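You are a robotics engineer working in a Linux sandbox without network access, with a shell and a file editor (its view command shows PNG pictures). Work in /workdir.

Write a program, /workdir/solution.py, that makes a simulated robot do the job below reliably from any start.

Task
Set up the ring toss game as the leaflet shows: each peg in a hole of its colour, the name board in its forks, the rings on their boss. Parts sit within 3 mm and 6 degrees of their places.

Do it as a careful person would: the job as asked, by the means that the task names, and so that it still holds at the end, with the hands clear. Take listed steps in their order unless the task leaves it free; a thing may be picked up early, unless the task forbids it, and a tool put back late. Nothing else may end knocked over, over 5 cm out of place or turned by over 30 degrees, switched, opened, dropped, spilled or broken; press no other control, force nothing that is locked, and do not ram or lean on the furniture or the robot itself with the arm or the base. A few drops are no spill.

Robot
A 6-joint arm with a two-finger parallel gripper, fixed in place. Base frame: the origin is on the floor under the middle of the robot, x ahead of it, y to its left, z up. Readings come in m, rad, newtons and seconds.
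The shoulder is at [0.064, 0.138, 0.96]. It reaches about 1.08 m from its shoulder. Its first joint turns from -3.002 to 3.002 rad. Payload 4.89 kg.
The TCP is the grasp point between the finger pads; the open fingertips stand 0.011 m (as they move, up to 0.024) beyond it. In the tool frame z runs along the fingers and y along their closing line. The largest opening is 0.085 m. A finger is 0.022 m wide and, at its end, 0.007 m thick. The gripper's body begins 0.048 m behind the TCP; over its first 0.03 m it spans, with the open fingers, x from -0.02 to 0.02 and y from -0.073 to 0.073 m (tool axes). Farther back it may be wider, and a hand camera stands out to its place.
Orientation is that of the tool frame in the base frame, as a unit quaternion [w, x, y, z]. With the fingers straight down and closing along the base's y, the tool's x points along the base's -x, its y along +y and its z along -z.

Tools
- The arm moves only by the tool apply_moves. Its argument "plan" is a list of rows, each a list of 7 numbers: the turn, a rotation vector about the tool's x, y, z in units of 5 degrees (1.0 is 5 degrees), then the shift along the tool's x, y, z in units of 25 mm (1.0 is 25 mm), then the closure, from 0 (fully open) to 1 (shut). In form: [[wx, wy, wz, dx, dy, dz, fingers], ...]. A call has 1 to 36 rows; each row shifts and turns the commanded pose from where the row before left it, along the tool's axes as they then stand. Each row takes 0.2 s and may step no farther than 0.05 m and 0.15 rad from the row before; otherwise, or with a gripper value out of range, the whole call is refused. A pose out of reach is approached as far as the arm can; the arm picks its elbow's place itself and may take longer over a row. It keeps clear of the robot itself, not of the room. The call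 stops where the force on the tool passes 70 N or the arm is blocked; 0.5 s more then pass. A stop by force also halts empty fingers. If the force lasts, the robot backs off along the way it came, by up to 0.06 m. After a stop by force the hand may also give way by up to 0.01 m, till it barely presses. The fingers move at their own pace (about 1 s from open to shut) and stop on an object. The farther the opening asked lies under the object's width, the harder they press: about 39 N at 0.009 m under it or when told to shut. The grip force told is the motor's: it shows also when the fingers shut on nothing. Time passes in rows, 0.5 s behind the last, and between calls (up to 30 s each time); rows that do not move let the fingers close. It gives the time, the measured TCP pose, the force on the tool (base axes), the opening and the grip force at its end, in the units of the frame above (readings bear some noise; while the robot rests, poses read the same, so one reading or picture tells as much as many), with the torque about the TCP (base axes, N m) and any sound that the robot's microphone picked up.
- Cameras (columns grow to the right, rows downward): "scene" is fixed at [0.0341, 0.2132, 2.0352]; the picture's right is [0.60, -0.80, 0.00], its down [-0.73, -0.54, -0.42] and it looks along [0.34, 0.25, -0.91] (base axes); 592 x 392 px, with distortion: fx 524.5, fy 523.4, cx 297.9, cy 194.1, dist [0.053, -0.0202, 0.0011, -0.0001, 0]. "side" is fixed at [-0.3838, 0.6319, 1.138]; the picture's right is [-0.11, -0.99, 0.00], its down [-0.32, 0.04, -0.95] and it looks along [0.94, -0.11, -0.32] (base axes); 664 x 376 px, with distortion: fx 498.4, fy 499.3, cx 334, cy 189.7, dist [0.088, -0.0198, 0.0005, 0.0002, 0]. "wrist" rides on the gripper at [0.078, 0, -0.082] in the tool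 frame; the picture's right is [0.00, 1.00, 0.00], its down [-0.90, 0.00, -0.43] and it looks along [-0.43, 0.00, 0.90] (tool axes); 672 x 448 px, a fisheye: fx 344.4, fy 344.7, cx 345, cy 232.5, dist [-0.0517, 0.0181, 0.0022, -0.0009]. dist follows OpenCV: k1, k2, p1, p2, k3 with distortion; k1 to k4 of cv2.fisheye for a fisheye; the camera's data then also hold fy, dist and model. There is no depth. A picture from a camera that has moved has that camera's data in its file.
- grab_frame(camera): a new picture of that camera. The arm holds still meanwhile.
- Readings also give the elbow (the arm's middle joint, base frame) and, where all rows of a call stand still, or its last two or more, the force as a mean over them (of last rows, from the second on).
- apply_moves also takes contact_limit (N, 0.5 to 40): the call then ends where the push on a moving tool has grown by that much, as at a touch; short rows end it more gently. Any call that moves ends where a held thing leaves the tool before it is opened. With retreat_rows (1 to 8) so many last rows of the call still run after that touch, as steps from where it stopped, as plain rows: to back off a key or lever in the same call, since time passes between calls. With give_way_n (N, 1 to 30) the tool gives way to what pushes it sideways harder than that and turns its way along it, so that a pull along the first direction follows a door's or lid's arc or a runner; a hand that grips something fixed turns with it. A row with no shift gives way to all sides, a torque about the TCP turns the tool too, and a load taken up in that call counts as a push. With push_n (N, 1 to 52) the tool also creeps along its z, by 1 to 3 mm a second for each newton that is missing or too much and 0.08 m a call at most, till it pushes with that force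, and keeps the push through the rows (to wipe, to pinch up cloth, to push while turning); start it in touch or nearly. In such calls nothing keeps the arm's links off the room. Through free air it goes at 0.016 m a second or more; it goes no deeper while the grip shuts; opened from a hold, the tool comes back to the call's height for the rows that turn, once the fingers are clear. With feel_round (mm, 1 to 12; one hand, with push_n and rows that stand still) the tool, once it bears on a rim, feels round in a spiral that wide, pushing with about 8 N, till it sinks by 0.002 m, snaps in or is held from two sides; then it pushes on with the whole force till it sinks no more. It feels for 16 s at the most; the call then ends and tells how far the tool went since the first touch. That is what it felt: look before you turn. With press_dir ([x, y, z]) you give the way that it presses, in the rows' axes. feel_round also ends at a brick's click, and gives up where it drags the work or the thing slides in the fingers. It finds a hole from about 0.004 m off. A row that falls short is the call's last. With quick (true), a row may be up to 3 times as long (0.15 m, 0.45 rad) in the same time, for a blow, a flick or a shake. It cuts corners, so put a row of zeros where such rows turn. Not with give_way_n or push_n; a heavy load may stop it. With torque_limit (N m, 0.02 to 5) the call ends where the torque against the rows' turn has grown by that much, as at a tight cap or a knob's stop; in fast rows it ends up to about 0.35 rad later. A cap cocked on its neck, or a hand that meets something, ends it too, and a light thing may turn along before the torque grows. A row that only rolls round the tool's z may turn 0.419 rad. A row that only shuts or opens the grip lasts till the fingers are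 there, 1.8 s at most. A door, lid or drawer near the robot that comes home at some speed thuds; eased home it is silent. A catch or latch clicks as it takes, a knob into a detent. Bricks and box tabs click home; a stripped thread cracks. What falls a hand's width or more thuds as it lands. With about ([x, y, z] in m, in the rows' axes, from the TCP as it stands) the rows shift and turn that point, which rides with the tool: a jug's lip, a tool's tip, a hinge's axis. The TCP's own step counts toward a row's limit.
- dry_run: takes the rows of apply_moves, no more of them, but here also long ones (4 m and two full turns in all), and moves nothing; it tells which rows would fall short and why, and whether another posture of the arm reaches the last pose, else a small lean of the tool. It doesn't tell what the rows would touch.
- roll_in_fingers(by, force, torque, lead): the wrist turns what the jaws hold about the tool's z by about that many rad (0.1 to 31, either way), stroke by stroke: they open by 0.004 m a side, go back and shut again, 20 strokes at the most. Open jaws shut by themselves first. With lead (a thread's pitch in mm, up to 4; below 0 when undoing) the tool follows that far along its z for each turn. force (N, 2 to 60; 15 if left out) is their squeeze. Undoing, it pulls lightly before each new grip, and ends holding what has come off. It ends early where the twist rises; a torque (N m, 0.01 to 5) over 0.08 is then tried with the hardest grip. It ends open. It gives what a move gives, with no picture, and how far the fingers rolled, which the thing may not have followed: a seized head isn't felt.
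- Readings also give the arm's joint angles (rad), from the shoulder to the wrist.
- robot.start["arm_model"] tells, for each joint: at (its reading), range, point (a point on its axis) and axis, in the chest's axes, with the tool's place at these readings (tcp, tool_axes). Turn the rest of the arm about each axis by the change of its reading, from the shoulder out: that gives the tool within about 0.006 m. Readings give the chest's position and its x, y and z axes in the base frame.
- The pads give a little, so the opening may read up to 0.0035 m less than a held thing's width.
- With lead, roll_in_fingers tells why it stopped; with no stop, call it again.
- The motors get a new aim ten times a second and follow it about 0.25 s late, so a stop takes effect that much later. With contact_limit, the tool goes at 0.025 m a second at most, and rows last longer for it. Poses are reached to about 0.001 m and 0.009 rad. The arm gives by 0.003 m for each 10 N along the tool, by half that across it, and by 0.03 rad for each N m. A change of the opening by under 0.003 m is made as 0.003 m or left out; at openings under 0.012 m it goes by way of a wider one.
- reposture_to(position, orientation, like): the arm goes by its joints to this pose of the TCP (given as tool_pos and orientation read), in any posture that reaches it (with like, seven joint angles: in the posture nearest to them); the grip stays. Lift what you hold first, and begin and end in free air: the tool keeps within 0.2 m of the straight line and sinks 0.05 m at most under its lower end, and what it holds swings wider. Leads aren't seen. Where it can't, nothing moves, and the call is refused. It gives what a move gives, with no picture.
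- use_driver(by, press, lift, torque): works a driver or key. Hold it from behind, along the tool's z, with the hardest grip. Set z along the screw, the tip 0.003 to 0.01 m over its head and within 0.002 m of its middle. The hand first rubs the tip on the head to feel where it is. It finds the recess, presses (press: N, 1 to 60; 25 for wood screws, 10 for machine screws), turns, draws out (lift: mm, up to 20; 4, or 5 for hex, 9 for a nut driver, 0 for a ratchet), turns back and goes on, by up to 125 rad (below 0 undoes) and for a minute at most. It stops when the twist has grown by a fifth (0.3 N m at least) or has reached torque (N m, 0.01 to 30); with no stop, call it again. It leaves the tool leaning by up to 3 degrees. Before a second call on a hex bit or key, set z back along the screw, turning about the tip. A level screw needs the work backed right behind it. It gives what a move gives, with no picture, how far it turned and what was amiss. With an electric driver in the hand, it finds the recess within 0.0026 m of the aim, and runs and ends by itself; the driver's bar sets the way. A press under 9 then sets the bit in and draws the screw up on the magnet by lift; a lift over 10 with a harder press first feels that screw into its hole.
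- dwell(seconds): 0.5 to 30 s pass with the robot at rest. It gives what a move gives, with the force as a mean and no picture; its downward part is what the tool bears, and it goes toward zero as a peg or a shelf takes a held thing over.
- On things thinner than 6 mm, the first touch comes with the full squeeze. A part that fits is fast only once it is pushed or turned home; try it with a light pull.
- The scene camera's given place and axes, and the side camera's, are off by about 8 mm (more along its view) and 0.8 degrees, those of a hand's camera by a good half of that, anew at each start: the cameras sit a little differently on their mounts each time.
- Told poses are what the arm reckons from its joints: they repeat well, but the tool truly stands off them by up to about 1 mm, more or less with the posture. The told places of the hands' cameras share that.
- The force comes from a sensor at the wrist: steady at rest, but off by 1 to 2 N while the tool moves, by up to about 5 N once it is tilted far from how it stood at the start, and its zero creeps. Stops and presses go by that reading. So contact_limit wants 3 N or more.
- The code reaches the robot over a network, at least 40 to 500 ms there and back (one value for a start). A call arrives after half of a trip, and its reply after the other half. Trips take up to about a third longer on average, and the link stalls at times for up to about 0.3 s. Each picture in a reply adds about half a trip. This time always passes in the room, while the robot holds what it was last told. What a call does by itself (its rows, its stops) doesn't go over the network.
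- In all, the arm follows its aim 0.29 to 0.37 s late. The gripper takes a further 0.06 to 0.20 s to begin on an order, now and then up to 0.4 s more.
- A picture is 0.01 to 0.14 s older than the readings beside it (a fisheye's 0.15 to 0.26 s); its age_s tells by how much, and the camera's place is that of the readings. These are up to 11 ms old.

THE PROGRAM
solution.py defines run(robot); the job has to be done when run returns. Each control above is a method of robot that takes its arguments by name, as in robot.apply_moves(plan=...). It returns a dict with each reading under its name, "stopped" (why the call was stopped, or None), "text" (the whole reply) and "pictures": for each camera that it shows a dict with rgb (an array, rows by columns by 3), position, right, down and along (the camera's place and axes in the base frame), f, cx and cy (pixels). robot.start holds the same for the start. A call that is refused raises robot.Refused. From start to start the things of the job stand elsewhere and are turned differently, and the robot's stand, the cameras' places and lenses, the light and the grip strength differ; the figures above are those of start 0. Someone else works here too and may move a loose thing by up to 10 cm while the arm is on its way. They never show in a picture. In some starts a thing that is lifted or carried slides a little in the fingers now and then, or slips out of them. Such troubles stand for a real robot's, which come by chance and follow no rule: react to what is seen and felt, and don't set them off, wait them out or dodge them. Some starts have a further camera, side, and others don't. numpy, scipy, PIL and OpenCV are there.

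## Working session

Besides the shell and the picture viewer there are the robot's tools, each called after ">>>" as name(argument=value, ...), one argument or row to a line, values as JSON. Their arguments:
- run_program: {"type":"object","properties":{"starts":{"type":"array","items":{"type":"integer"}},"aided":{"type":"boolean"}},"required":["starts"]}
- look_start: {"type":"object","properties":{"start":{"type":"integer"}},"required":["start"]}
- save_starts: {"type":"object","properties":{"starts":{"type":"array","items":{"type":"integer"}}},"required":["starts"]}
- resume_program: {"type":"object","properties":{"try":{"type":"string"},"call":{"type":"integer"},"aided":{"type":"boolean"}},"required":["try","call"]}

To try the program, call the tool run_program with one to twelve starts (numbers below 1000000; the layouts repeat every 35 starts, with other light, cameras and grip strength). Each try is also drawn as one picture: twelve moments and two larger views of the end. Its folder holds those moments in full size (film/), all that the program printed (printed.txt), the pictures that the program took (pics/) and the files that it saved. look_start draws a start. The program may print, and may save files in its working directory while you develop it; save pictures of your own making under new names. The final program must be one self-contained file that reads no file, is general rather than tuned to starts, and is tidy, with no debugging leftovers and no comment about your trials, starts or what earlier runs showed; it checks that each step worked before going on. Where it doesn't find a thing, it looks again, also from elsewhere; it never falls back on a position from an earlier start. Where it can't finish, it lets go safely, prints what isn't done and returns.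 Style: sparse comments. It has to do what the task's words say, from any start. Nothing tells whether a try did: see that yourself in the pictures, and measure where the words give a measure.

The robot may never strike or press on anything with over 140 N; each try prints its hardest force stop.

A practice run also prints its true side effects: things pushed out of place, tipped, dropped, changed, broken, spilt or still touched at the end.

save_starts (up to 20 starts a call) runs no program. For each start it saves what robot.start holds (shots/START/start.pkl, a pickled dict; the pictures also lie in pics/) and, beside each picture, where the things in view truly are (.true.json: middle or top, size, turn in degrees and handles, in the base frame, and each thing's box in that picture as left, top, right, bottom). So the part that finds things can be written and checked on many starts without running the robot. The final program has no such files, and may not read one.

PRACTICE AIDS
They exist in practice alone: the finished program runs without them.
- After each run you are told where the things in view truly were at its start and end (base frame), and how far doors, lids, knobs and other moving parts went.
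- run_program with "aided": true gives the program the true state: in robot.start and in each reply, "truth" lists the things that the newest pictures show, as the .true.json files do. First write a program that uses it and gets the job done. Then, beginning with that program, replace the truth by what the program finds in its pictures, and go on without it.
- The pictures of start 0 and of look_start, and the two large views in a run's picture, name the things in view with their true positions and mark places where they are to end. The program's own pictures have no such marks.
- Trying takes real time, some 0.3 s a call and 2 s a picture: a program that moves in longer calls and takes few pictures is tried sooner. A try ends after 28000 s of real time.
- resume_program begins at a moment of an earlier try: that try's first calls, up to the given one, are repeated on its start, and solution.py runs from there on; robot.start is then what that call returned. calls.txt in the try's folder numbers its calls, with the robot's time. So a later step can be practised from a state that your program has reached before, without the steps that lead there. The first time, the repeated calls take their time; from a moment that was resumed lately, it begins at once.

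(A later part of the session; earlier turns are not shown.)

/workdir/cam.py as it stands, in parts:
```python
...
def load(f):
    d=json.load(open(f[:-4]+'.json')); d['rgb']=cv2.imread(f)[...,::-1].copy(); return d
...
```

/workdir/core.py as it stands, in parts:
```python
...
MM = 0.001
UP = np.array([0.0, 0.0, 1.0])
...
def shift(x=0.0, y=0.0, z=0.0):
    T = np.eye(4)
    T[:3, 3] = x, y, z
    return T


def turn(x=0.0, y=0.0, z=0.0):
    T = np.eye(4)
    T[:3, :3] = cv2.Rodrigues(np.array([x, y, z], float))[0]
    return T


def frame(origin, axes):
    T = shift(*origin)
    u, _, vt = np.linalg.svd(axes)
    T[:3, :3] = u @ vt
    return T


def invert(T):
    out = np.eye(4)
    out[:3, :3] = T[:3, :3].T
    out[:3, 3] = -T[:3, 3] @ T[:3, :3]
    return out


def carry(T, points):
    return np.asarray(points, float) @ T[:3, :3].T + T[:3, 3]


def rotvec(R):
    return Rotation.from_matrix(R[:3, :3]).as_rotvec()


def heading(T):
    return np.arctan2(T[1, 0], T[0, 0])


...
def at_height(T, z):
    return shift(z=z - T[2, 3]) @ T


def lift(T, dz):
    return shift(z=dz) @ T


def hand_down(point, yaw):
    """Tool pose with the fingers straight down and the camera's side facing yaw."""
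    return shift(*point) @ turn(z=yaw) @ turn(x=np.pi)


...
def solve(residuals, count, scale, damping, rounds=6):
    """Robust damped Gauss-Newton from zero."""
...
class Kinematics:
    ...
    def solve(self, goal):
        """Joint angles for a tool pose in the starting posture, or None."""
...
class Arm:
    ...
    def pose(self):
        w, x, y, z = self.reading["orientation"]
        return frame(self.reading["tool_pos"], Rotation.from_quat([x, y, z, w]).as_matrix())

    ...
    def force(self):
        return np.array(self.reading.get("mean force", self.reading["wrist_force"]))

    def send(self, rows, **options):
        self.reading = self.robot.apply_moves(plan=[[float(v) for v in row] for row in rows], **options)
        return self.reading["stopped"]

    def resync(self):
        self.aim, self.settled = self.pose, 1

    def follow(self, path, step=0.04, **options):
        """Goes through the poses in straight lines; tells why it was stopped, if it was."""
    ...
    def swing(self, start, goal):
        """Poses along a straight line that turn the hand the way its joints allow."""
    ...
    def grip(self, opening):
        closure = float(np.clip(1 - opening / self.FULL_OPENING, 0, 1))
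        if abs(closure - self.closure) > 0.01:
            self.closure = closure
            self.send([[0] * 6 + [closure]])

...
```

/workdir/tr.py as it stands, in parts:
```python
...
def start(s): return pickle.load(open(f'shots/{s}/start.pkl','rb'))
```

```bash
cd /workdir; head -75 runs/007_start1/printed.txt
```

```text
board [292.8 567.2 720.1] -43.590468549984735 0.30913684323139823
fork 175.0 1
pick None 20.0 37.7
  h 15 at [-0.4  0.7 15.3] F [ 0.8 -0.4  0.2] 
  h 13 at [-0.3  0.6 13. ] F [-0.  -0.6 -0. ] 
  h 12 at [-0.6  0.5 12.4] F [ 0.5 -0.4  0.8] 
  h 11 at [-0.6 -0.1 11.2] F [-0.2  0.3  0.6] 
  h 9 at [-0.5  0.6  9.5] F [-2.  -0.7  0.7] 
  h 6 at [-0.6 -0.   6.8] F [-2.6  0.3  1.2] 
  h 3 at [-0.6  0.3  3.7] F [-0.6 -0.3  0.3] 
  h 1 at [-0.6  0.1  1.7] F [-0.5 -0.4  0.6] 
  h 0 at [-0.6  0.   0.6] F [ 0.1 -0.7 -0.2] 
  h -1 at [-0.6  0.   0.5] F [ 0.5 -1.1  2. ] 
  h -2 at [-0.6  0.   0.5] F [ 0.7 -1.5  4.6] 
  h -3 at [-0.6  0.2  0.5] F [ 0.9 -2.   6.5] 
  h -4 at [-0.7  0.3  0.4] F [ 1.1 -2.5  8.5] 
  h -5 at [-0.6  0.3  0.4] F [-0.2 -0.9  9.8] 
  h -6 at [-0.7  0.4  0.4] F [ 1.5 -3.7 12.5] 
  h -8 at [-0.6  0.5  0.4] F [ 0.2 -2.2 15.8] 
  true [('green', array([-115.1,  112.5,   46.9]), 0, 137.0)]
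fork -45.0 1
pick None 20.0 37.4
  h 15 at [-0.1 -0.8 15.3] F [0.9 0.6 0.9] 
  h 13 at [-0.2 -0.8 13.8] F [-0.2  0.3  2.5] 
  h 12 at [-0.5 -0.8 13.5] F [-0.7  0.2  3.6] 
  h 11 at [-1.1 -0.8 12.8] F [-1.1  0.2  4.8] 
  h 9 at [-1.1 -0.7 12.6] F [-1.7 -2.   8.6] 
  h 6 at [-0.9 -1.2  6.1] F [-3.7 -0.5  6.4] 
  h 3 at [-1.2 -0.8  4.3] F [-2.7  0.   1.5] 
  h 1 at [-1.  -0.9  1.7] F [-3.8  0.7  2. ] 
  h 0 at [-1.2 -0.7  1.2] F [-2.5 -0.   2.4] 
  h -1 at [-1.3 -0.9  0.4] F [-2.9 -0.   3. ] 
  h -2 at [-1.2 -0.9  0.4] F [-3.8  0.4  5.5] 
  h -3 at [-1.4 -0.8  0.3] F [-3.  -1.1  7.7] 
  h -4 at [-1.3 -0.9  0.4] F [-3.9 -0.3  9.7] 
  h -5 at [-1.3 -0.9  0.4] F [-4.2 -0.6 11.5] 
  h -6 at [-1.3 -0.9  0.3] F [-4.2 -1.  13.6] 
  h -8 at [-1.3 -0.7  0.3] F [-4.3 -1.7 17.7] 
  true [('green', array([ 44.8, 112.8,  46.9]), 0, -43.0)]
sign
pick None 8.0 37.8
  h 27 at [-0.2 -0.3 27. ] F [ 0.6 -1.1 -0.6] 
  h 25 at [-0.3 -0.4 25. ] F [ 0.4 -0.6 -0.3] 
  h 23 at [-0.2 -0.5 23.1] F [-0.2 -0.5 -1.3] 
  h 20 at [-0.3 -0.4 20. ] F [ 0.3  0.3 -0.8] 
  h 15 at [-0.4 -0.4 15. ] F [ 0.2 -0.5 -1. ] 
  h 13 at [-0.2 -0.3 12.9] F [ 0.2  0.  -0.4] 
  h 11 at [-0.  -0.2 11.1] F [ 0.3 -0.  -1. ] 
  h 9 at [0.8 0.2 9.3] F [ 0.6 -0.6 -0.5] 
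  h 5 at [ 0.1 -0.3  5.1] F [ 0.3  0.1 -1. ] 
  h 2 at [0.5 0.4 2. ] F [ 0.2 -0.4 -0.6] 
  h 0 at [0.7 0.2 0.2] F [ 0.9 -0.4 -0.3] 
  h -1 at [ 0.4  0.3 -0.8] F [ 0.5 -0.8 -0.4] 
  h -2 at [ 0.5  0.4 -1.8] F [ 0.4 -0.1 -0.6] 
  h -3 at [ 0.6  0.4 -2.7] F [ 0.4 -0.3 -0.7] 
  h -4 at [ 0.7  0.3 -4. ] F [ 0.5 -0.5 -0.4] 
  h -6 at [ 0.3  0.3 -5.9] F [ 0.5 -0.3 -0.3] 
  true []
blue 0
pick None 15.9 37.5
  h 15 at [ 0.5  0.2 15. ] F [-0.1  1.4 -0.7] 
  h 13 at [ 0.3  0.2 13. ] F [-0.   0.8 -0.4] 
  h 12 at [ 0.3  0.2 12.3] F [-0.4  1.2  0.6] 
  h 11 at [ 0.3  0.4 11.9] F [-0.7  1.5  2.2] 
  h 9 at [-0.2  0.8  8.9] F [-1.2  1.8  0.8] 
  h 6 at [0.1 0.5 6.4] F [-2.2  2.4  1.4] 
  h 3 at [-0.1  0.7  3.4] F [-1.1  1.6  0.3] 
  h 1 at [-0.3  0.9  1.2] F [-0.7  0.7 -0.3] 
  h 0 at [-0.3  0.7  0.1] F [-1.6  1.6  0.1] 
  h -1 at [-0.3  1.  -0.7] F [-0.9  1.2 -0.2] 
  h -2 at [-0.   0.7 -0.7] F [-1.8  2.2  1.9] 
  h -3 at [-0.2  0.9 -0.7] F [-1.2  1.   4.4] 
  h -4 at [-0.1  1.  -0.8] F [-0.9  0.4  6.6] 
  h -5 at [-0.1  0.8 -0.7] F [-1.7  0.7  8.4] 
  h -6 at [-0.2  1.1 -0.8] F [-1.   0.  10.9] 
```

View /workdir/runs/007_start1/film.png

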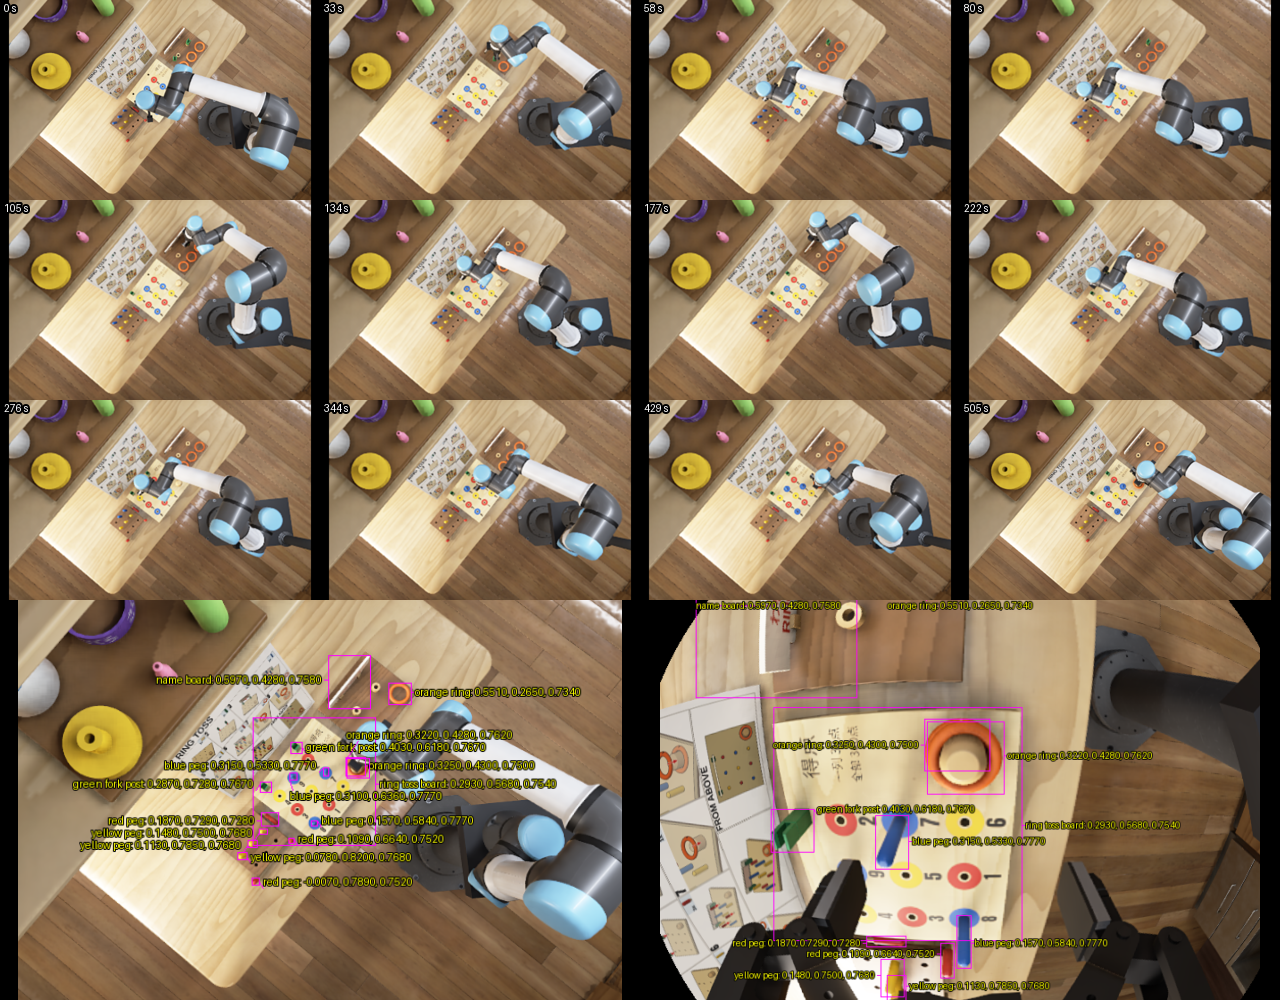

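```bash
cd /workdir; python3 - <<'E'
import pickle,cv2,numpy as np
L=pickle.load(open('runs/007_start1/log.pkl','rb'))
print([(i,e[0],round(e[3]*1000,1)) for i,e in enumerate(L)])
idx=[6,7,14,15,18,19,30,31,32,34,35,36]
ims=[L[i][1]['rgb'][...,::-1] for i in idx]
cv2.imwrite('v/a.png',cv2.resize(np.vstack([np.hstack(ims[i:i+3]) for i in range(0,12,3)]),None,fx=0.8,fy=0.8,interpolation=cv2.INTER_AREA))
for i in (30,31,32,34,35,36):
    print(i,L[i][2][:3,3].round(4),[(x['centre'],x['tilt']) for x in L[i][4] if 'orange' in x['name']])
E
sed -n 82,96p runs/007_start1/calls.txt | cut -c1-250
```

```text
[(0, 'board', 85.3), (1, 'board', 85.3), (2, 'board', 85.3), (3, 'board', 85.3), (4, 'board', 85.3), (5, 'board', 85.3), (6, 'held', 20.0), (7, 'over', 20.0), (8, 'in', 20.0), (9, 'after', 40.0), (10, 'held', 20.0), (11, 'over', 20.0), (12, 'in', 20.0), (13, 'after', 40.0), (14, 'held', 0.0), (15, 'over', 0.0), (16, 'in', 0.0), (17, 'after', 30.0), (18, 'held', 15.9), (19, 'over', 15.9), (20, 'in', 15.9), (21, 'after', 33.5), (22, 'held', 15.9), (23, 'over', 15.9), (24, 'in', 15.9), (25, 'after', 33.5), (26, 'held', 15.9), (27, 'over', 15.9), (28, 'in', 15.9), (29, 'after', 33.5), (30, 'held', 67.7), (31, 'over', 67.7), (32, 'in', 67.7), (33, 'after', 84.4), (34, 'held', 67.7), (35, 'over', 67.7), (36, 'in', 67.7), (37, 'after', 84.4)]
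30 [0.4338 0.3822 0.9503] [([0.434, 0.382, 0.937], 0), ([0.493, 0.323, 0.734], 0), ([0.551, 0.265, 0.734], 0)]
31 [0.3231 0.4282 0.8169] [([0.323, 0.428, 0.804], 0), ([0.493, 0.323, 0.734], 0), ([0.551, 0.265, 0.734], 0)]
32 [0.3236 0.4289 0.7626] [([0.324, 0.429, 0.75], 0), ([0.493, 0.323, 0.734], 0), ([0.551, 0.265, 0.734], 0)]
34 [0.4928 0.3231 0.9498] [([0.325, 0.43, 0.75], 0), ([0.493, 0.323, 0.938], 0), ([0.551, 0.265, 0.734], 0)]
35 [0.3223 0.4279 0.8169] [([0.325, 0.43, 0.75], 0), ([0.323, 0.428, 0.8], 0), ([0.551, 0.265, 0.734], 0)]
36 [0.3231 0.4285 0.7789] [([0.325, 0.43, 0.75], 0), ([0.323, 0.428, 0.762], 0), ([0.551, 0.265, 0.734], 0)]
82 161.2 s apply_moves
83 163.0 s apply_moves
84 167.4 s apply_moves
85 169.5 s apply_moves
86 172.9 s apply_moves
87 174.7 s apply_moves
88 177.2 s apply_moves
89 179.4 s apply_moves
90 179.8 s grab_frame
91 183.4 s apply_moves
92 186.0 s apply_moves
93 188.1 s apply_moves
94 189.7 s apply_moves
95 190.0 s grab_frame
96 192.0 s apply_moves
```

View /workdir/v/a.png

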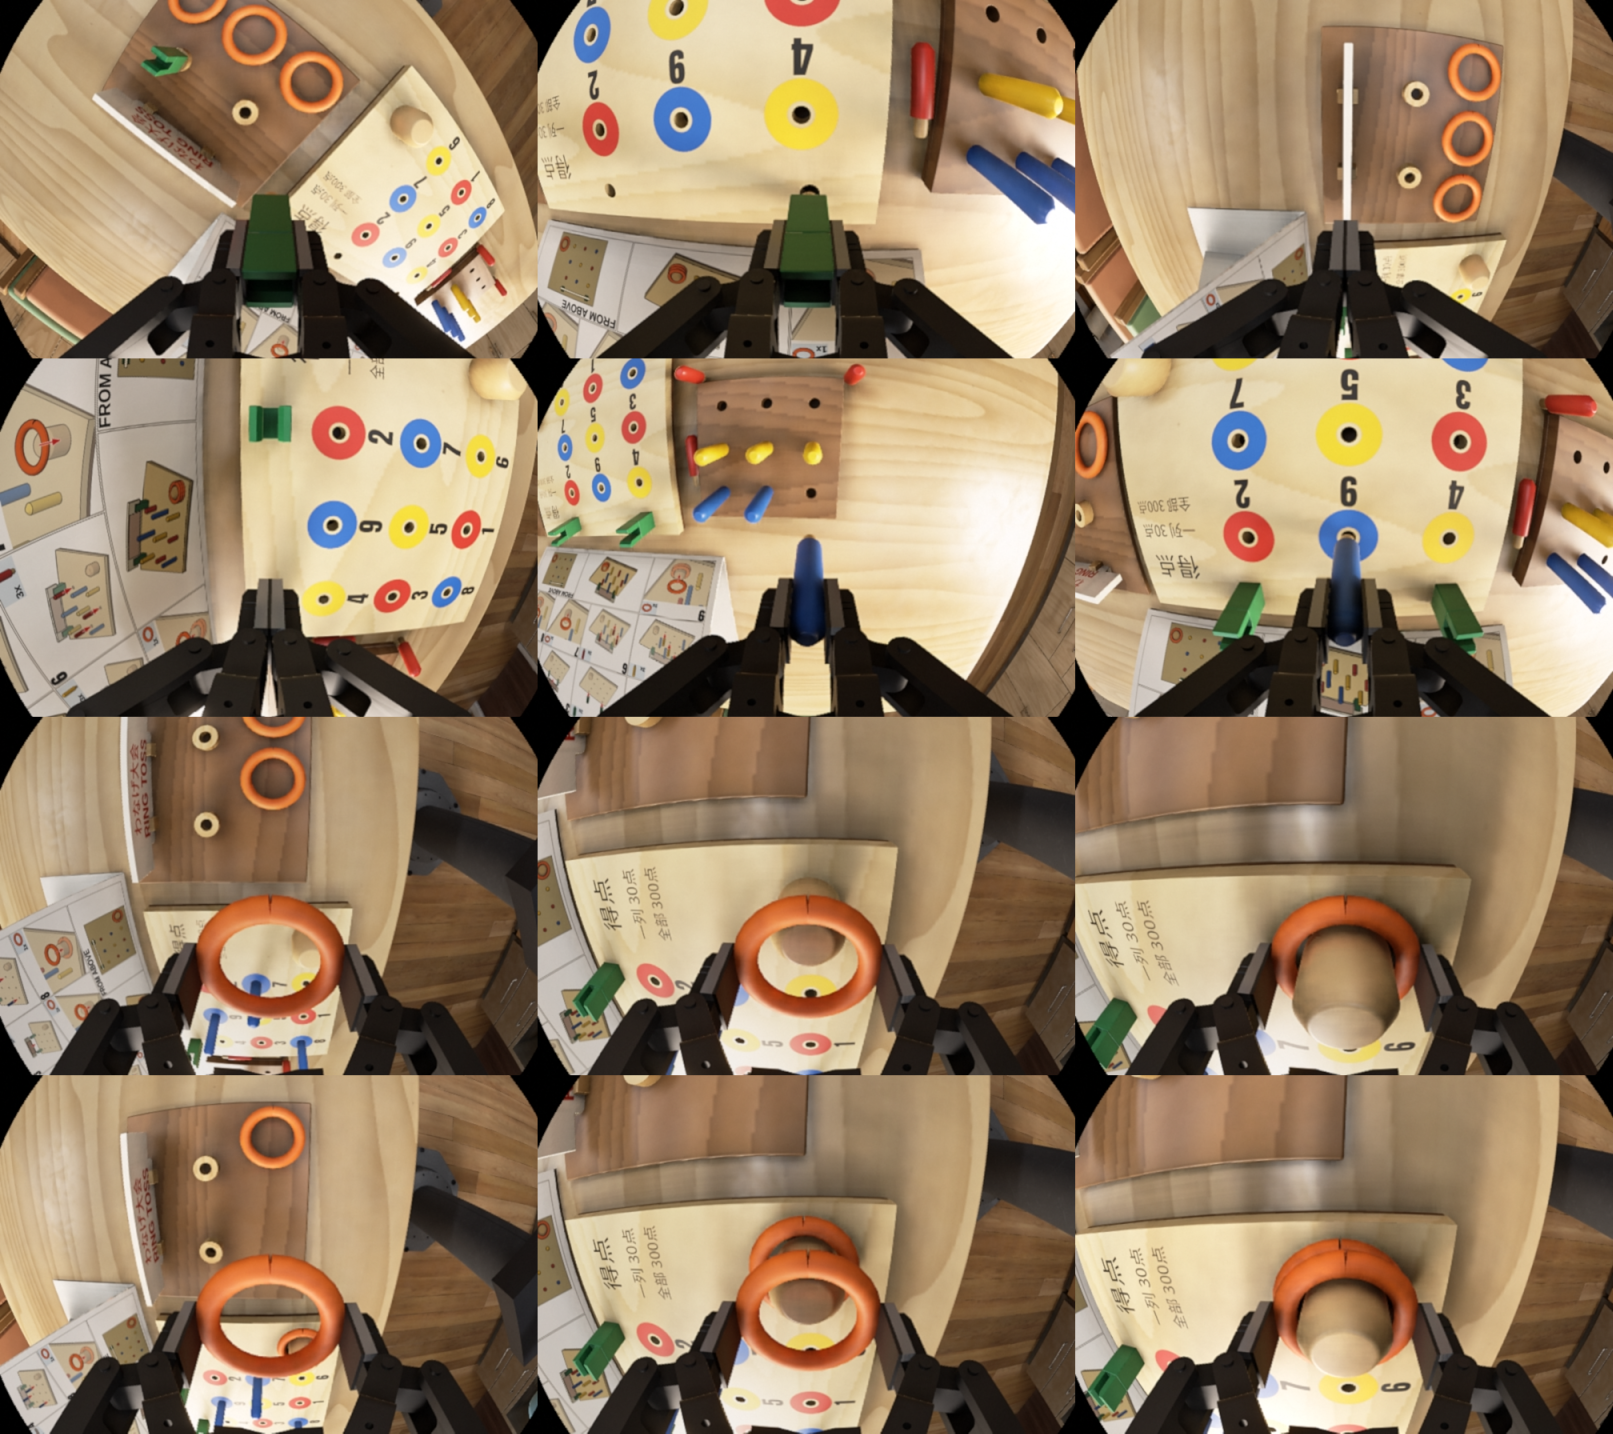

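```bash
cd /workdir; cat > e6.py <<'E'
np.set_printoptions(precision=1,suppress=True,linewidth=150)
def run(robot):
    r=robot.apply_moves(plan=[[0]*6+[1]]*3); F0=np.array(r['mean force']); z0=r['tool_pos'][2]; print(r['gripper_width'],F0)
    for i in range(16):
        r=robot.apply_moves(plan=[[0,0,0,0,0,-0.08,1]]+[[0]*6+[1]]*3); print(round((r['tool_pos'][2]-z0)*1000,1),round(r['gripper_width']*1000,1),np.array(r['mean force'])-F0,r['stopped'])
    for i in range(4):
        r=robot.apply_moves(plan=[[0,0,0,0,0,-1,1]]+[[0]*6+[1]]*3); print(round((r['tool_pos'][2]-z0)*1000,1),round(r['gripper_width']*1000,1),np.array(r['mean force'])-F0,r['stopped'])
    print(r['text'])
    robot.grab_frame(camera='wrist')
E
cat core.py e6.py > solution.py
```

```text
(no output)
```

>>> resume_program(
  try="007_start1",
  call=87,
  aided=true,
)

```text
start 1: the program ran to its end; ended at 214 s after 22 calls; force stops 0; side effects: toss sign is still touched; picture: runs/008_start1/film.png
truly, at the start (base frame, m): ring toss board middle [0.293, 0.568, 0.754], turned -43.0 degrees; yellow peg middle [0.148, 0.75, 0.768], turned -45.0 degrees; blue peg middle [0.184, 0.785, 0.775], turned -45.0 degrees; red peg middle [-0.007, 0.789, 0.752], turned -49.0 degrees; red peg middle [0.109, 0.664, 0.752], turned 104.0 degrees; yellow peg middle [0.113, 0.785, 0.768], turned -45.0 degrees; blue peg middle [0.148, 0.82, 0.775], turned -45.0 degrees; blue peg middle [0.113, 0.856, 0.775], turned -45.0 degrees; red peg middle [0.187, 0.729, 0.728], turned -40.0 degrees; yellow peg middle [0.078, 0.82, 0.768], turned -45.0 degrees; green fork post middle [0.481, 0.438, 0.765], turned 175.0 degrees; green fork post middle [0.58, 0.34, 0.766], turned -45.0 degrees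; name board middle [0.597, 0.428, 0.758], turned -45.0 degrees; orange ring middle [0.434, 0.382, 0.734], turned -45.0 degrees; orange ring middle [0.493, 0.323, 0.734], turned -45.0 degrees; orange ring middle [0.551, 0.265, 0.734], turned -45.0 degrees
truly, at the end (base frame, m): ring toss board middle [0.293, 0.568, 0.754], turned -43.0 degrees; yellow peg middle [0.148, 0.75, 0.768], turned -45.0 degrees; blue peg middle [0.184, 0.785, 0.775], turned -45.0 degrees; red peg middle [-0.007, 0.789, 0.752], turned -49.0 degrees; red peg middle [0.109, 0.664, 0.752], turned 104.0 degrees; yellow peg middle [0.113, 0.785, 0.768], turned -45.0 degrees; blue peg middle [0.148, 0.82, 0.775], turned -45.0 degrees; blue peg middle [0.113, 0.856, 0.775], turned -45.0 degrees; red peg middle [0.187, 0.729, 0.728], turned -40.0 degrees; yellow peg middle [0.078, 0.82, 0.768], turned -45.0 degrees; green fork post middle [0.287, 0.728, 0.767], turned 137.0 degrees; green fork post middle [0.403, 0.618, 0.767], turned -43.0 degrees; name board middle [0.598, 0.429, 0.868], turned -45.0 degrees; orange ring middle [0.434, 0.382, 0.734], turned -45.0 degrees; orange ring middle [0.493, 0.323, 0.734], turned -45.0 degrees; orange ring middle [0.551, 0.265, 0.734], turned -45.0 degrees
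0.008 [-0.1 -0.3  0.1]
1.8 8.0 [ 0.  -0.8 -1.2] None
3.7 8.0 [-0.9 -0.7 -0.8] None
5.4 8.0 [-1.  -0.  -1.6] None
8.0 8.0 [-0.7 -0.3 -1.3] None
9.8 8.0 [-0.6 -0.1 -1.1] None
11.7 8.0 [-0.4 -0.8 -1.1] None
13.9 8.0 [-0.6 -0.7 -1.4] None
15.4 8.0 [-0.8 -0.7 -1.2] None
17.6 8.0 [-1.  -0.2 -0.7] None
19.7 8.0 [-0.8 -0.6 -0.6] None
21.7 8.0 [-1.3 -0.8 -1. ] None
23.7 8.0 [-1.1 -0.4 -1. ] None
25.4 8.0 [-1.  -0.3 -1.2] None
27.5 8.0 [-0.9 -0.2 -0.6] None
29.8 8.0 [-0.6 -0.9 -0.7] None
31.8 8.0 [-0.8 -0.5 -0.9] None
57.0 8.0 [-0.9 -0.6 -0.8] None
81.8 8.0 [-1.  -0.6 -1.3] None
106.8 8.0 [-1.5 -0.5 -1.2] None
131.9 8.0 [-1.  -0.  -0.9] None
time_s: 212.8
tool_pos: [0.5974, 0.4292, 0.9197]
orientation: [0.001, 0.924, -0.382, 0.0]
wrist_force: [-0.7, 0.0, -1.0]
mean force: [-1.09, -0.34, -0.83]
wrist_torque: [0.01, -0.08, 0.03]
gripper_width: 0.008
finger_force: 37.8
joint angles: [0.478, 0.539, 0.0, 1.459, 1.997, 1.571, -1.88]
elbow: [0.251, 0.107, 1.3249]
joints allow a turn about the tool's z of: [4.887, -1.047]
chest position: [-0.0, 0.0, 0.9599]
chest axes: [[1.0, 0.0, 0.0], [0.0, 1.0, 0.0], [0.0, 0.0, 1.0]]
```

```bash
cd /workdir; ls runs runs/008_start1 runs/008_start1/pics; cat runs/008_start1/calls.txt | tail -5
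```

```text
runs:
003_start0
004_start0
005_start0
006_start1
006_start11
006_start21
006_start22
006_start27
006_start31
006_start34
006_start8
007_start1
008_start1

runs/008_start1:
calls.txt
film
film.png
pics
printed.txt
solution.py

runs/008_start1/pics:
138_wrist.json
138_wrist.png
105 207.4 s apply_moves
106 209.1 s apply_moves
107 210.9 s apply_moves
108 212.8 s apply_moves
109 213.2 s grab_frame
```

View /workdir/runs/008_start1/film.png

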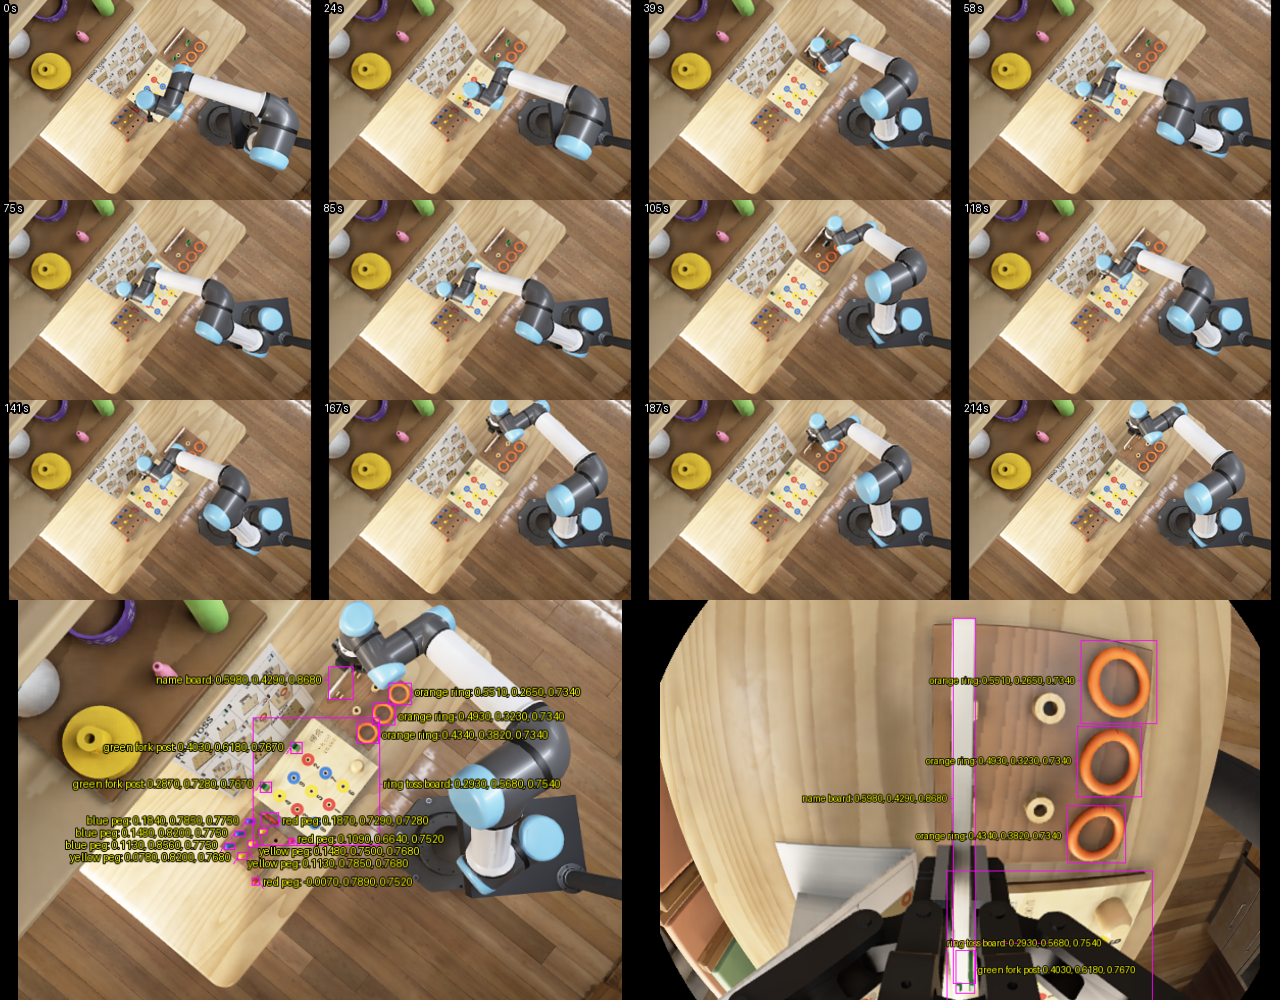

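```bash
cd /workdir; cat > e7.py <<'E'
import pickle
np.set_printoptions(precision=1,suppress=True,linewidth=150)
def view_pose(target, azimuth, slant, dist, above=0.2):
    ray=np.array([-np.sin(slant)*np.cos(azimuth),-np.sin(slant)*np.sin(azimuth),-np.cos(slant)])
    return hand_down(target-dist*ray,azimuth)@turn(y=0.445-above-slant)@shift(-0.078,0,0.082)
def run(robot):
    st=dict(robot.start); S0=pickle.load(open('/workdir/shots/1/start.pkl','rb')); st['arm_model']=S0['arm_model']
    class R: start=st; apply_moves=robot.apply_moves
    A=Arm(R); log=[]
    mount,B=pickle.load(open('/workdir/runs/007_start1/cal.pkl','rb')); f=heading(B)-np.pi/2
    def shot(tag):
        r=robot.grab_frame(camera='wrist'); log.append((tag,r['pictures']['wrist'],A.pose,A.width,r['truth'])); return r['truth']
    def go(G): 
        s=A.follow(A.swing(A.aim,G))
        if s: print('stopped',s)
    def pick(G,opening):
        go(at_height(A.aim,0.95)); A.grip(opening); go(at_height(G,0.95)); A.follow([lift(G,0.05)]); 
        s=A.follow([G],0.005,contact_limit=6); A.grip(0); print('pick',s,round(A.width*1000,1)); shot('grip')
        A.follow([lift(G,0.03)],0.005); A.follow([at_height(G,0.95)]); return shot('held')
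    for az,sl in ((2.6,0.75),(1.57,0.6),(0,0.6)):
        go(view_pose(np.array([0.597,0.428,0.758]),f+az,sl,0.25)); shot('sign')
    t=pick(hand_down((0.5972,0.4282,0.728+0.038),-np.pi/4),0.03)
    sg=[x for x in t if x['name']=='name board'][0]; dz=A.pose[2,3]-sg['centre'][2]; print('tcp over centre',dz)
    G0=hand_down(carry(B,[-35*MM,112*MM,0.0795+dz]),f+np.pi/2); go(at_height(G0,0.95)); A.follow([lift(G0,0.045)],0.01); shot('over')
    for dx,dy,da in [(0,0,0),(0,1,0),(0,-1,0),(0,2,0),(0,-2,0),(0,3,0),(0,0,1),(0,0,-1.5),(1.5,0,0),(-1.5,0,0),(3,0,0),(-3,0,0),(0,0,0)]:
        G=shift(*B[:3,:3]@(dx*MM,dy*MM,0))@G0@turn(z=np.radians(da)); A.follow([lift(G,0.04)],0.005); p=A.pose; F0=A.force
        s=A.follow([lift(G,-0.004)],0.003,contact_limit=5)
        print('sign',dx,dy,da,'from',(p[:3,3]-G0[:3,3])@B[:3,:3]*1000,round(np.degrees(rotvec(invert(G0)@p)[2]),2),'to',(A.pose[:3,3]-G0[:3,3])@B[:3,:3]*1000,(A.force-F0)@B[:3,:3],np.array(A.reading['wrist_torque'])@B[:3,:3]*100)
        if dy==2: shot('sign2')
        if (dx,dy,da)!=(0,0,0) or len(log)<7: A.follow([at_height(A.aim,G0[2,3]+0.04)],0.004)
        if len(log)<7: shot('up')
    A.grip(0.025); A.follow([lift(A.aim,0.06)],0.01); go(at_height(A.aim,0.95)); t=shot('after')
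    print([(x['name'][:5],carry(invert(B),x['centre'])*1000,x['tilt'],x['yaw']) for x in t if x['name'][:5] in('green','name ')])
    for P,tilt,hole in (((0.113,0.856),0,(40,-10)),((0.078,0.82),-0.7,(40,-82))):
        top=0.822 if not tilt else 0.807
        G=hand_down((*P,top-0.015),f)@turn(y=tilt*0.5 if 0 else 0)
        if tilt: G=hand_down((*P,top-0.008),f)@turn(y=tilt)
        pick(G,0.034); G0=frame(carry(B,[hole[0]*MM,hole[1]*MM,G[2,3]-0.718]),G[:3,:3]); go(at_height(G0,0.95))
        down=(-UP@G0[:3,:3]).tolist()
        for dx,dy in [(0,0),(2,0),(0,2),(-2.5,-2),(0,-3.5),(3.5,2)]:
            G=shift(*B[:3,:3]@(dx*MM,dy*MM,0))@G0; A.follow([lift(G,0.022)],0.01); A.follow([lift(G,0.019)],0.003); t0=A.reading['time_s']
            s=A.follow([lift(G,-0.004)],0.003,contact_limit=4); e=(A.pose[:3,3]-G0[:3,3])@B[:3,:3]*1000; o=''
            if e[2]>5:
                t0=A.reading['time_s']; s=A.send([[0]*6+[1]]*3,push_n=10,feel_round=5,press_dir=down); A.resync()
                o='%s %.0fs %s F%s'%((A.pose[:3,3]-G0[:3,3])@B[:3,:3]*1000,A.reading['time_s']-t0,s,A.force@B[:3,:3])
            t=shot('peg'); pg=min([x for x in t if 'peg' in x['name']],key=lambda x:np.linalg.norm(x['centre']-A.pose[:3,3]))
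            print('peg',tilt,dx,dy,e,o,carry(invert(B),pg['centre'])*1000,pg['tilt'])
            if (dx,dy)!=(3.5,2): A.follow([at_height(A.aim,G0[2,3]+0.022)],0.004)
        A.grip(0.03); A.follow([lift(A.aim,0.06)],0.01)
    pickle.dump(log,open('log.pkl','wb'))
E
cat core.py e7.py > solution.py
```

```text
(no output)
```

>>> resume_program(
  try="007_start1",
  call=81,
  aided=true,
)

```text
start 1: the program crashed; ended at 160 s after 0 calls; force stops 0; side effects: none; picture: runs/009_start1/film.png
truly, at the start (base frame, m): ring toss board middle [0.293, 0.568, 0.754], turned -43.0 degrees; yellow peg middle [0.148, 0.75, 0.768], turned -45.0 degrees; blue peg middle [0.184, 0.785, 0.775], turned -45.0 degrees; red peg middle [-0.007, 0.789, 0.752], turned -49.0 degrees; red peg middle [0.109, 0.664, 0.752], turned 104.0 degrees; yellow peg middle [0.113, 0.785, 0.768], turned -45.0 degrees; blue peg middle [0.148, 0.82, 0.775], turned -45.0 degrees; blue peg middle [0.113, 0.856, 0.775], turned -45.0 degrees; red peg middle [0.187, 0.729, 0.728], turned -40.0 degrees; yellow peg middle [0.078, 0.82, 0.768], turned -45.0 degrees; green fork post middle [0.481, 0.438, 0.765], turned 175.0 degrees; green fork post middle [0.58, 0.34, 0.766], turned -45.0 degrees; name board middle [0.597, 0.428, 0.758], turned -45.0 degrees; orange ring middle [0.434, 0.382, 0.734], turned -45.0 degrees; orange ring middle [0.493, 0.323, 0.734], turned -45.0 degrees; orange ring middle [0.551, 0.265, 0.734], turned -45.0 degrees
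truly, at the end (base frame, m): ring toss board middle [0.293, 0.568, 0.754], turned -43.0 degrees; yellow peg middle [0.148, 0.75, 0.768], turned -45.0 degrees; blue peg middle [0.184, 0.785, 0.775], turned -45.0 degrees; red peg middle [-0.007, 0.789, 0.752], turned -49.0 degrees; red peg middle [0.109, 0.664, 0.752], turned 104.0 degrees; yellow peg middle [0.113, 0.785, 0.768], turned -45.0 degrees; blue peg middle [0.148, 0.82, 0.775], turned -45.0 degrees; blue peg middle [0.113, 0.856, 0.775], turned -45.0 degrees; red peg middle [0.187, 0.729, 0.728], turned -40.0 degrees; yellow peg middle [0.078, 0.82, 0.768], turned -45.0 degrees; green fork post middle [0.287, 0.728, 0.767], turned 137.0 degrees; green fork post middle [0.403, 0.618, 0.767], turned -43.0 degrees; name board middle [0.597, 0.428, 0.758], turned -45.0 degrees; orange ring middle [0.434, 0.382, 0.734], turned -45.0 degrees; orange ring middle [0.493, 0.323, 0.734], turned -45.0 degrees; orange ring middle [0.551, 0.265, 0.734], turned -45.0 degrees
Traceback (most recent call last):
  File "solution.py", line 815, in run
    go(view_pose(np.array([0.597,0.428,0.758]),f+az,sl,0.25)); shot('sign')
    ~~^^^^^^^^^^^^^^^^^^^^^^^^^^^^^^^^^^^^^^^^^^^^^^^^^^^^^^^
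  File "solution.py", line 808, in go
    s=A.follow(A.swing(A.aim,G))
               ~~~~~~~^^^^^^^^^
  File "solution.py", line 777, in swing
    raise Trouble("a place is out of reach")
<run_path>.Trouble: a place is out of reach
```

```bash
cd /workdir; python3 - <<'E'
s=open('e7.py').read()
s=s.replace("""    for az,sl in ((2.6,0.75),(1.57,0.6),(0,0.6)):
        go(view_pose(np.array([0.597,0.428,0.758]),f+az,sl,0.25)); shot('sign')
""","""    for az,sl in ((0,-0.35),(1.57,0.6),(0,0.6)):
        for k in (1,0.8,0.6,0.4):
            G=view_pose(np.array([0.597,0.428,0.758]),f+az,sl*k,0.22)
            if A.model.solve(G) is not None: go(G); break
        shot('sign')
""")
open('e7.py','w').write(s)
E
cat core.py e7.py > solution.py
```

```text
(no output)
```

>>> resume_program(
  try="007_start1",
  call=81,
  aided=true,
)

```text
start 1: the program ran to its end; ended at 553 s after 155 calls; force stops 0; side effects: none; picture: runs/010_start1/film.png
truly, at the start (base frame, m): ring toss board middle [0.293, 0.568, 0.754], turned -43.0 degrees; yellow peg middle [0.148, 0.75, 0.768], turned -45.0 degrees; blue peg middle [0.184, 0.785, 0.775], turned -45.0 degrees; red peg middle [-0.007, 0.789, 0.752], turned -49.0 degrees; red peg middle [0.109, 0.664, 0.752], turned 104.0 degrees; yellow peg middle [0.113, 0.785, 0.768], turned -45.0 degrees; blue peg middle [0.148, 0.82, 0.775], turned -45.0 degrees; blue peg middle [0.113, 0.856, 0.775], turned -45.0 degrees; red peg middle [0.187, 0.729, 0.728], turned -40.0 degrees; yellow peg middle [0.078, 0.82, 0.768], turned -45.0 degrees; green fork post middle [0.481, 0.438, 0.765], turned 175.0 degrees; green fork post middle [0.58, 0.34, 0.766], turned -45.0 degrees; name board middle [0.597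, 0.428, 0.758], turned -45.0 degrees; orange ring middle [0.434, 0.382, 0.734], turned -45.0 degrees; orange ring middle [0.493, 0.323, 0.734], turned -45.0 degrees; orange ring middle [0.551, 0.265, 0.734], turned -45.0 degrees
truly, at the end (base frame, m): ring toss board middle [0.293, 0.568, 0.754], turned -43.0 degrees; yellow peg middle [0.148, 0.75, 0.768], turned -45.0 degrees; blue peg middle [0.184, 0.785, 0.775], turned -45.0 degrees; red peg middle [-0.007, 0.789, 0.752], turned -49.0 degrees; red peg middle [0.109, 0.664, 0.752], turned 104.0 degrees; yellow peg middle [0.113, 0.785, 0.768], turned -45.0 degrees; blue peg middle [0.148, 0.82, 0.775], turned -45.0 degrees; blue peg middle [0.315, 0.533, 0.777], turned -44.0 degrees; red peg middle [0.187, 0.729, 0.728], turned -40.0 degrees; yellow peg middle [0.266, 0.48, 0.77], turned -34.0 degrees; green fork post middle [0.286, 0.728, 0.767], turned 136.0 degrees; green fork post middle [0.403, 0.618, 0.767], turned -44.0 degrees; name board middle [0.345, 0.672, 0.798], turned -44.0 degrees; orange ring middle [0.434, 0.382, 0.734], turned -45.0 degrees; orange ring middle [0.493, 0.323, 0.734], turned -45.0 degrees; orange ring middle [0.551, 0.265, 0.734], turned -45.0 degrees
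-0.6 -0.   3. ] [19.3  7.3 -1. ]
sign 1.5 0 0 from [ 1.1  0.2 40.3] 0.1 to [1.2 0.2 6.6] [-0.2 -0.4  0.7] [24.9  4.3  2. ]
sign -1.5 0 0 from [-1.4  0.1 40.1] 0.1 to [-1.6  0.2 -1.7] [ 0.5 -1.2  4.1] [24.2  7.9  1. ]
sign 3 0 0 from [ 3.2  0.5 40.6] 0.1 to [2.8 0.1 7.8] [-0.7  0.6  0.1] [16.8 -7.5  2. ]
sign -3 0 0 from [-2.9  0.3 40.1] 0.1 to [-3.1  0.4 -1. ] [-0.2 -0.6  3.8] [18.9 49.8  8. ]
sign 0 0 0 from [ 0.1  0.  40.4] -0.01 to [-0.3 -0.1 -1.8] [-0.3 -0.7  4.1] [17.1  6.7  2. ]
[('green', array([-115.8,  111.8,   46.9]), 0, 136.0), ('green', array([ 44.8, 112.8,  46.9]), 0, -44.0), ('name ', array([-34.4, 111.9,  77.9]), 0, -44.0)]
pick None 15.9
peg 0 0 0 [-0.1  0.4 -1.2]  [ 40.4 -10.2  56.9] 0
peg 0 2 0 [ 2.5  0.  12.9] [-0.2  0.5 -1.1] 7s stopped in row 3: it sank and bears again, or is held from two sides; the commanded pose is now the measured one F[ 0.8 -1.8  6.9] [39.7 -9.5 56.9] 0
peg 0 0 2 [-0.4  2.3 -1.4]  [39.7 -8.1 56.9] 1
peg 0 -2.5 -2 [-2.2 -2.  12.8] [-0.3  1.2 -1.6] 8s stopped in row 3: it sank and bears again, or is held from two sides; the commanded pose is now the measured one F[ 0.5 -1.5  6.8] [39.7 -9.5 56.9] 1
peg 0 0 -3.5 [ 0.7 -3.6 12.4] [ 0.7  1.2 -1.9] 12s stopped in row 3: it sank and bears again, or is held from two sides; the commanded pose is now the measured one F[ 0.1 -1.4  7.1] [40.4 -8.8 56.9] 1
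peg 0 3.5 2 [ 3.8  2.6 11.9] [-0.8  2.3 -2. ] 7s stopped in row 3: it sank and bears again, or is held from two sides; the commanded pose is now the measured one F[ 0.7 -1.6  7. ] [39.  -8.8 56.9] 2
pick None 15.6
peg -0.7 0 0 [-0.2  0.3 -0.4]  [ 40.  -82.3  49.9] 0
peg -0.7 2 0 [ 2.3  0.1 13.8] [-0.2  2.1 -0.6] 8s stopped in row 3: it sank and bears again, or is held from two sides; the commanded pose is now the measured one F[ 0.2 -3.2  6.9] [ 40.  -80.9  49.9] 1
peg -0.7 0 2 [-0.4  1.7  1.3]  [ 40.  -80.9  50.9] 1
peg -0.7 -2.5 -2 [-2.1 -1.6 13.6] [-0.7  1.7 -0.7] 8s stopped in row 3: it sank and bears again, or is held from two sides; the commanded pose is now the measured one F[ 0.2 -2.7  6.7] [ 39.3 -81.6  49.9] 0
peg -0.7 0 -3.5 [-0.1 -3.3 13.3] [ 0.2  1.9 -1.1] 11s stopped in row 3: it sank and bears again, or is held from two sides; the commanded pose is now the measured one F[ 0.3 -2.9  6.8] [ 40.  -80.9  49.9] 1
peg -0.7 3.5 2 [ 4.   2.2 12.6] [ 0.9  3.8 -1.3] 7s stopped in row 3: it sank and bears again, or is held from two sides; the commanded pose is now the measured one F[ 0.3 -3.1  6.8] [ 40.8 -80.2  49.9] 2
```

```bash
cd /workdir; head -14 runs/010_start1/printed.txt; python3 - <<'E'
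import pickle,cv2,numpy as np
L=pickle.load(open('runs/010_start1/log.pkl','rb'))
print([(i,e[0]) for i,e in enumerate(L)])
idx=[0,1,2,3,5,7,8,11,18]
ims=[L[i][1]['rgb'][...,::-1] for i in idx]
cv2.imwrite('v/a.png',cv2.resize(np.vstack([np.hstack(ims[i:i+3]) for i in range(0,9,3)]),None,fx=0.8,fy=0.8,interpolation=cv2.INTER_AREA))
E
```

```text
pick None 8.0
tcp over centre 0.007500000000000062
sign 0 0 0 from [ 0.1  0.2 39.7] 0.1 to [ 0.1  0.1 -1.7] [-0.2 -0.2  3.5] [ 15.9 -15.2   2. ]
sign 0 1 0 from [ 0.   1.5 40. ] 0.1 to [ 0.3  1.  -1.7] [-0.9  0.5  3. ] [ 8.3 -5.9  5. ]
sign 0 -1 0 from [-0.  -0.5 40. ] 0.1 to [ 0.1 -0.7  5.8] [-0.8 -0.   0.1] [21.1 -4.8  2. ]
sign 0 2 0 from [-0.3  1.5 40.4] -0.01 to [-0.1  1.  -1.4] [-0.1 -1.   2.7] [19.  -5.4  4. ]
sign 0 -2 0 from [ 0.1 -1.1 40.4] -0.05 to [-0.2 -0.9 -1.6] [-1.4  0.6  3.8] [24.5 -9.8  5. ]
sign 0 3 0 from [-0.1  3.  40.1] -0.05 to [ 0.1  3.4 23.5] [0.5 0.4 0.5] [17.7  0.3  4. ]
sign 0 0 1 from [ 0.1 -0.5 39.6] 0.97 to [ 0.1 -0.  -1.5] [ 0.2 -0.1  3.9] [12.8  2.5  6. ]
sign 0 0 -1.5 from [-0.2 -0.3 40.3] -1.29 to [-0.4  0.3 -1.4] [-0.6 -0.   3. ] [19.3  7.3 -1. ]
sign 1.5 0 0 from [ 1.1  0.2 40.3] 0.1 to [1.2 0.2 6.6] [-0.2 -0.4  0.7] [24.9  4.3  2. ]
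sign -1.5 0 0 from [-1.4  0.1 40.1] 0.1 to [-1.6  0.2 -1.7] [ 0.5 -1.2  4.1] [24.2  7.9  1. ]
sign 3 0 0 from [ 3.2  0.5 40.6] 0.1 to [2.8 0.1 7.8] [-0.7  0.6  0.1] [16.8 -7.5  2. ]
sign -3 0 0 from [-2.9  0.3 40.1] 0.1 to [-3.1  0.4 -1. ] [-0.2 -0.6  3.8] [18.9 49.8  8. ]
[(0, 'sign'), (1, 'sign'), (2, 'sign'), (3, 'grip'), (4, 'held'), (5, 'over'), (6, 'up'), (7, 'sign2'), (8, 'after'), (9, 'grip'), (10, 'held'), (11, 'peg'), (12, 'peg'), (13, 'peg'), (14, 'peg'), (15, 'peg'), (16, 'peg'), (17, 'grip'), (18, 'held'), (19, 'peg'), (20, 'peg'), (21, 'peg'), (22, 'peg'), (23, 'peg'), (24, 'peg')]
```

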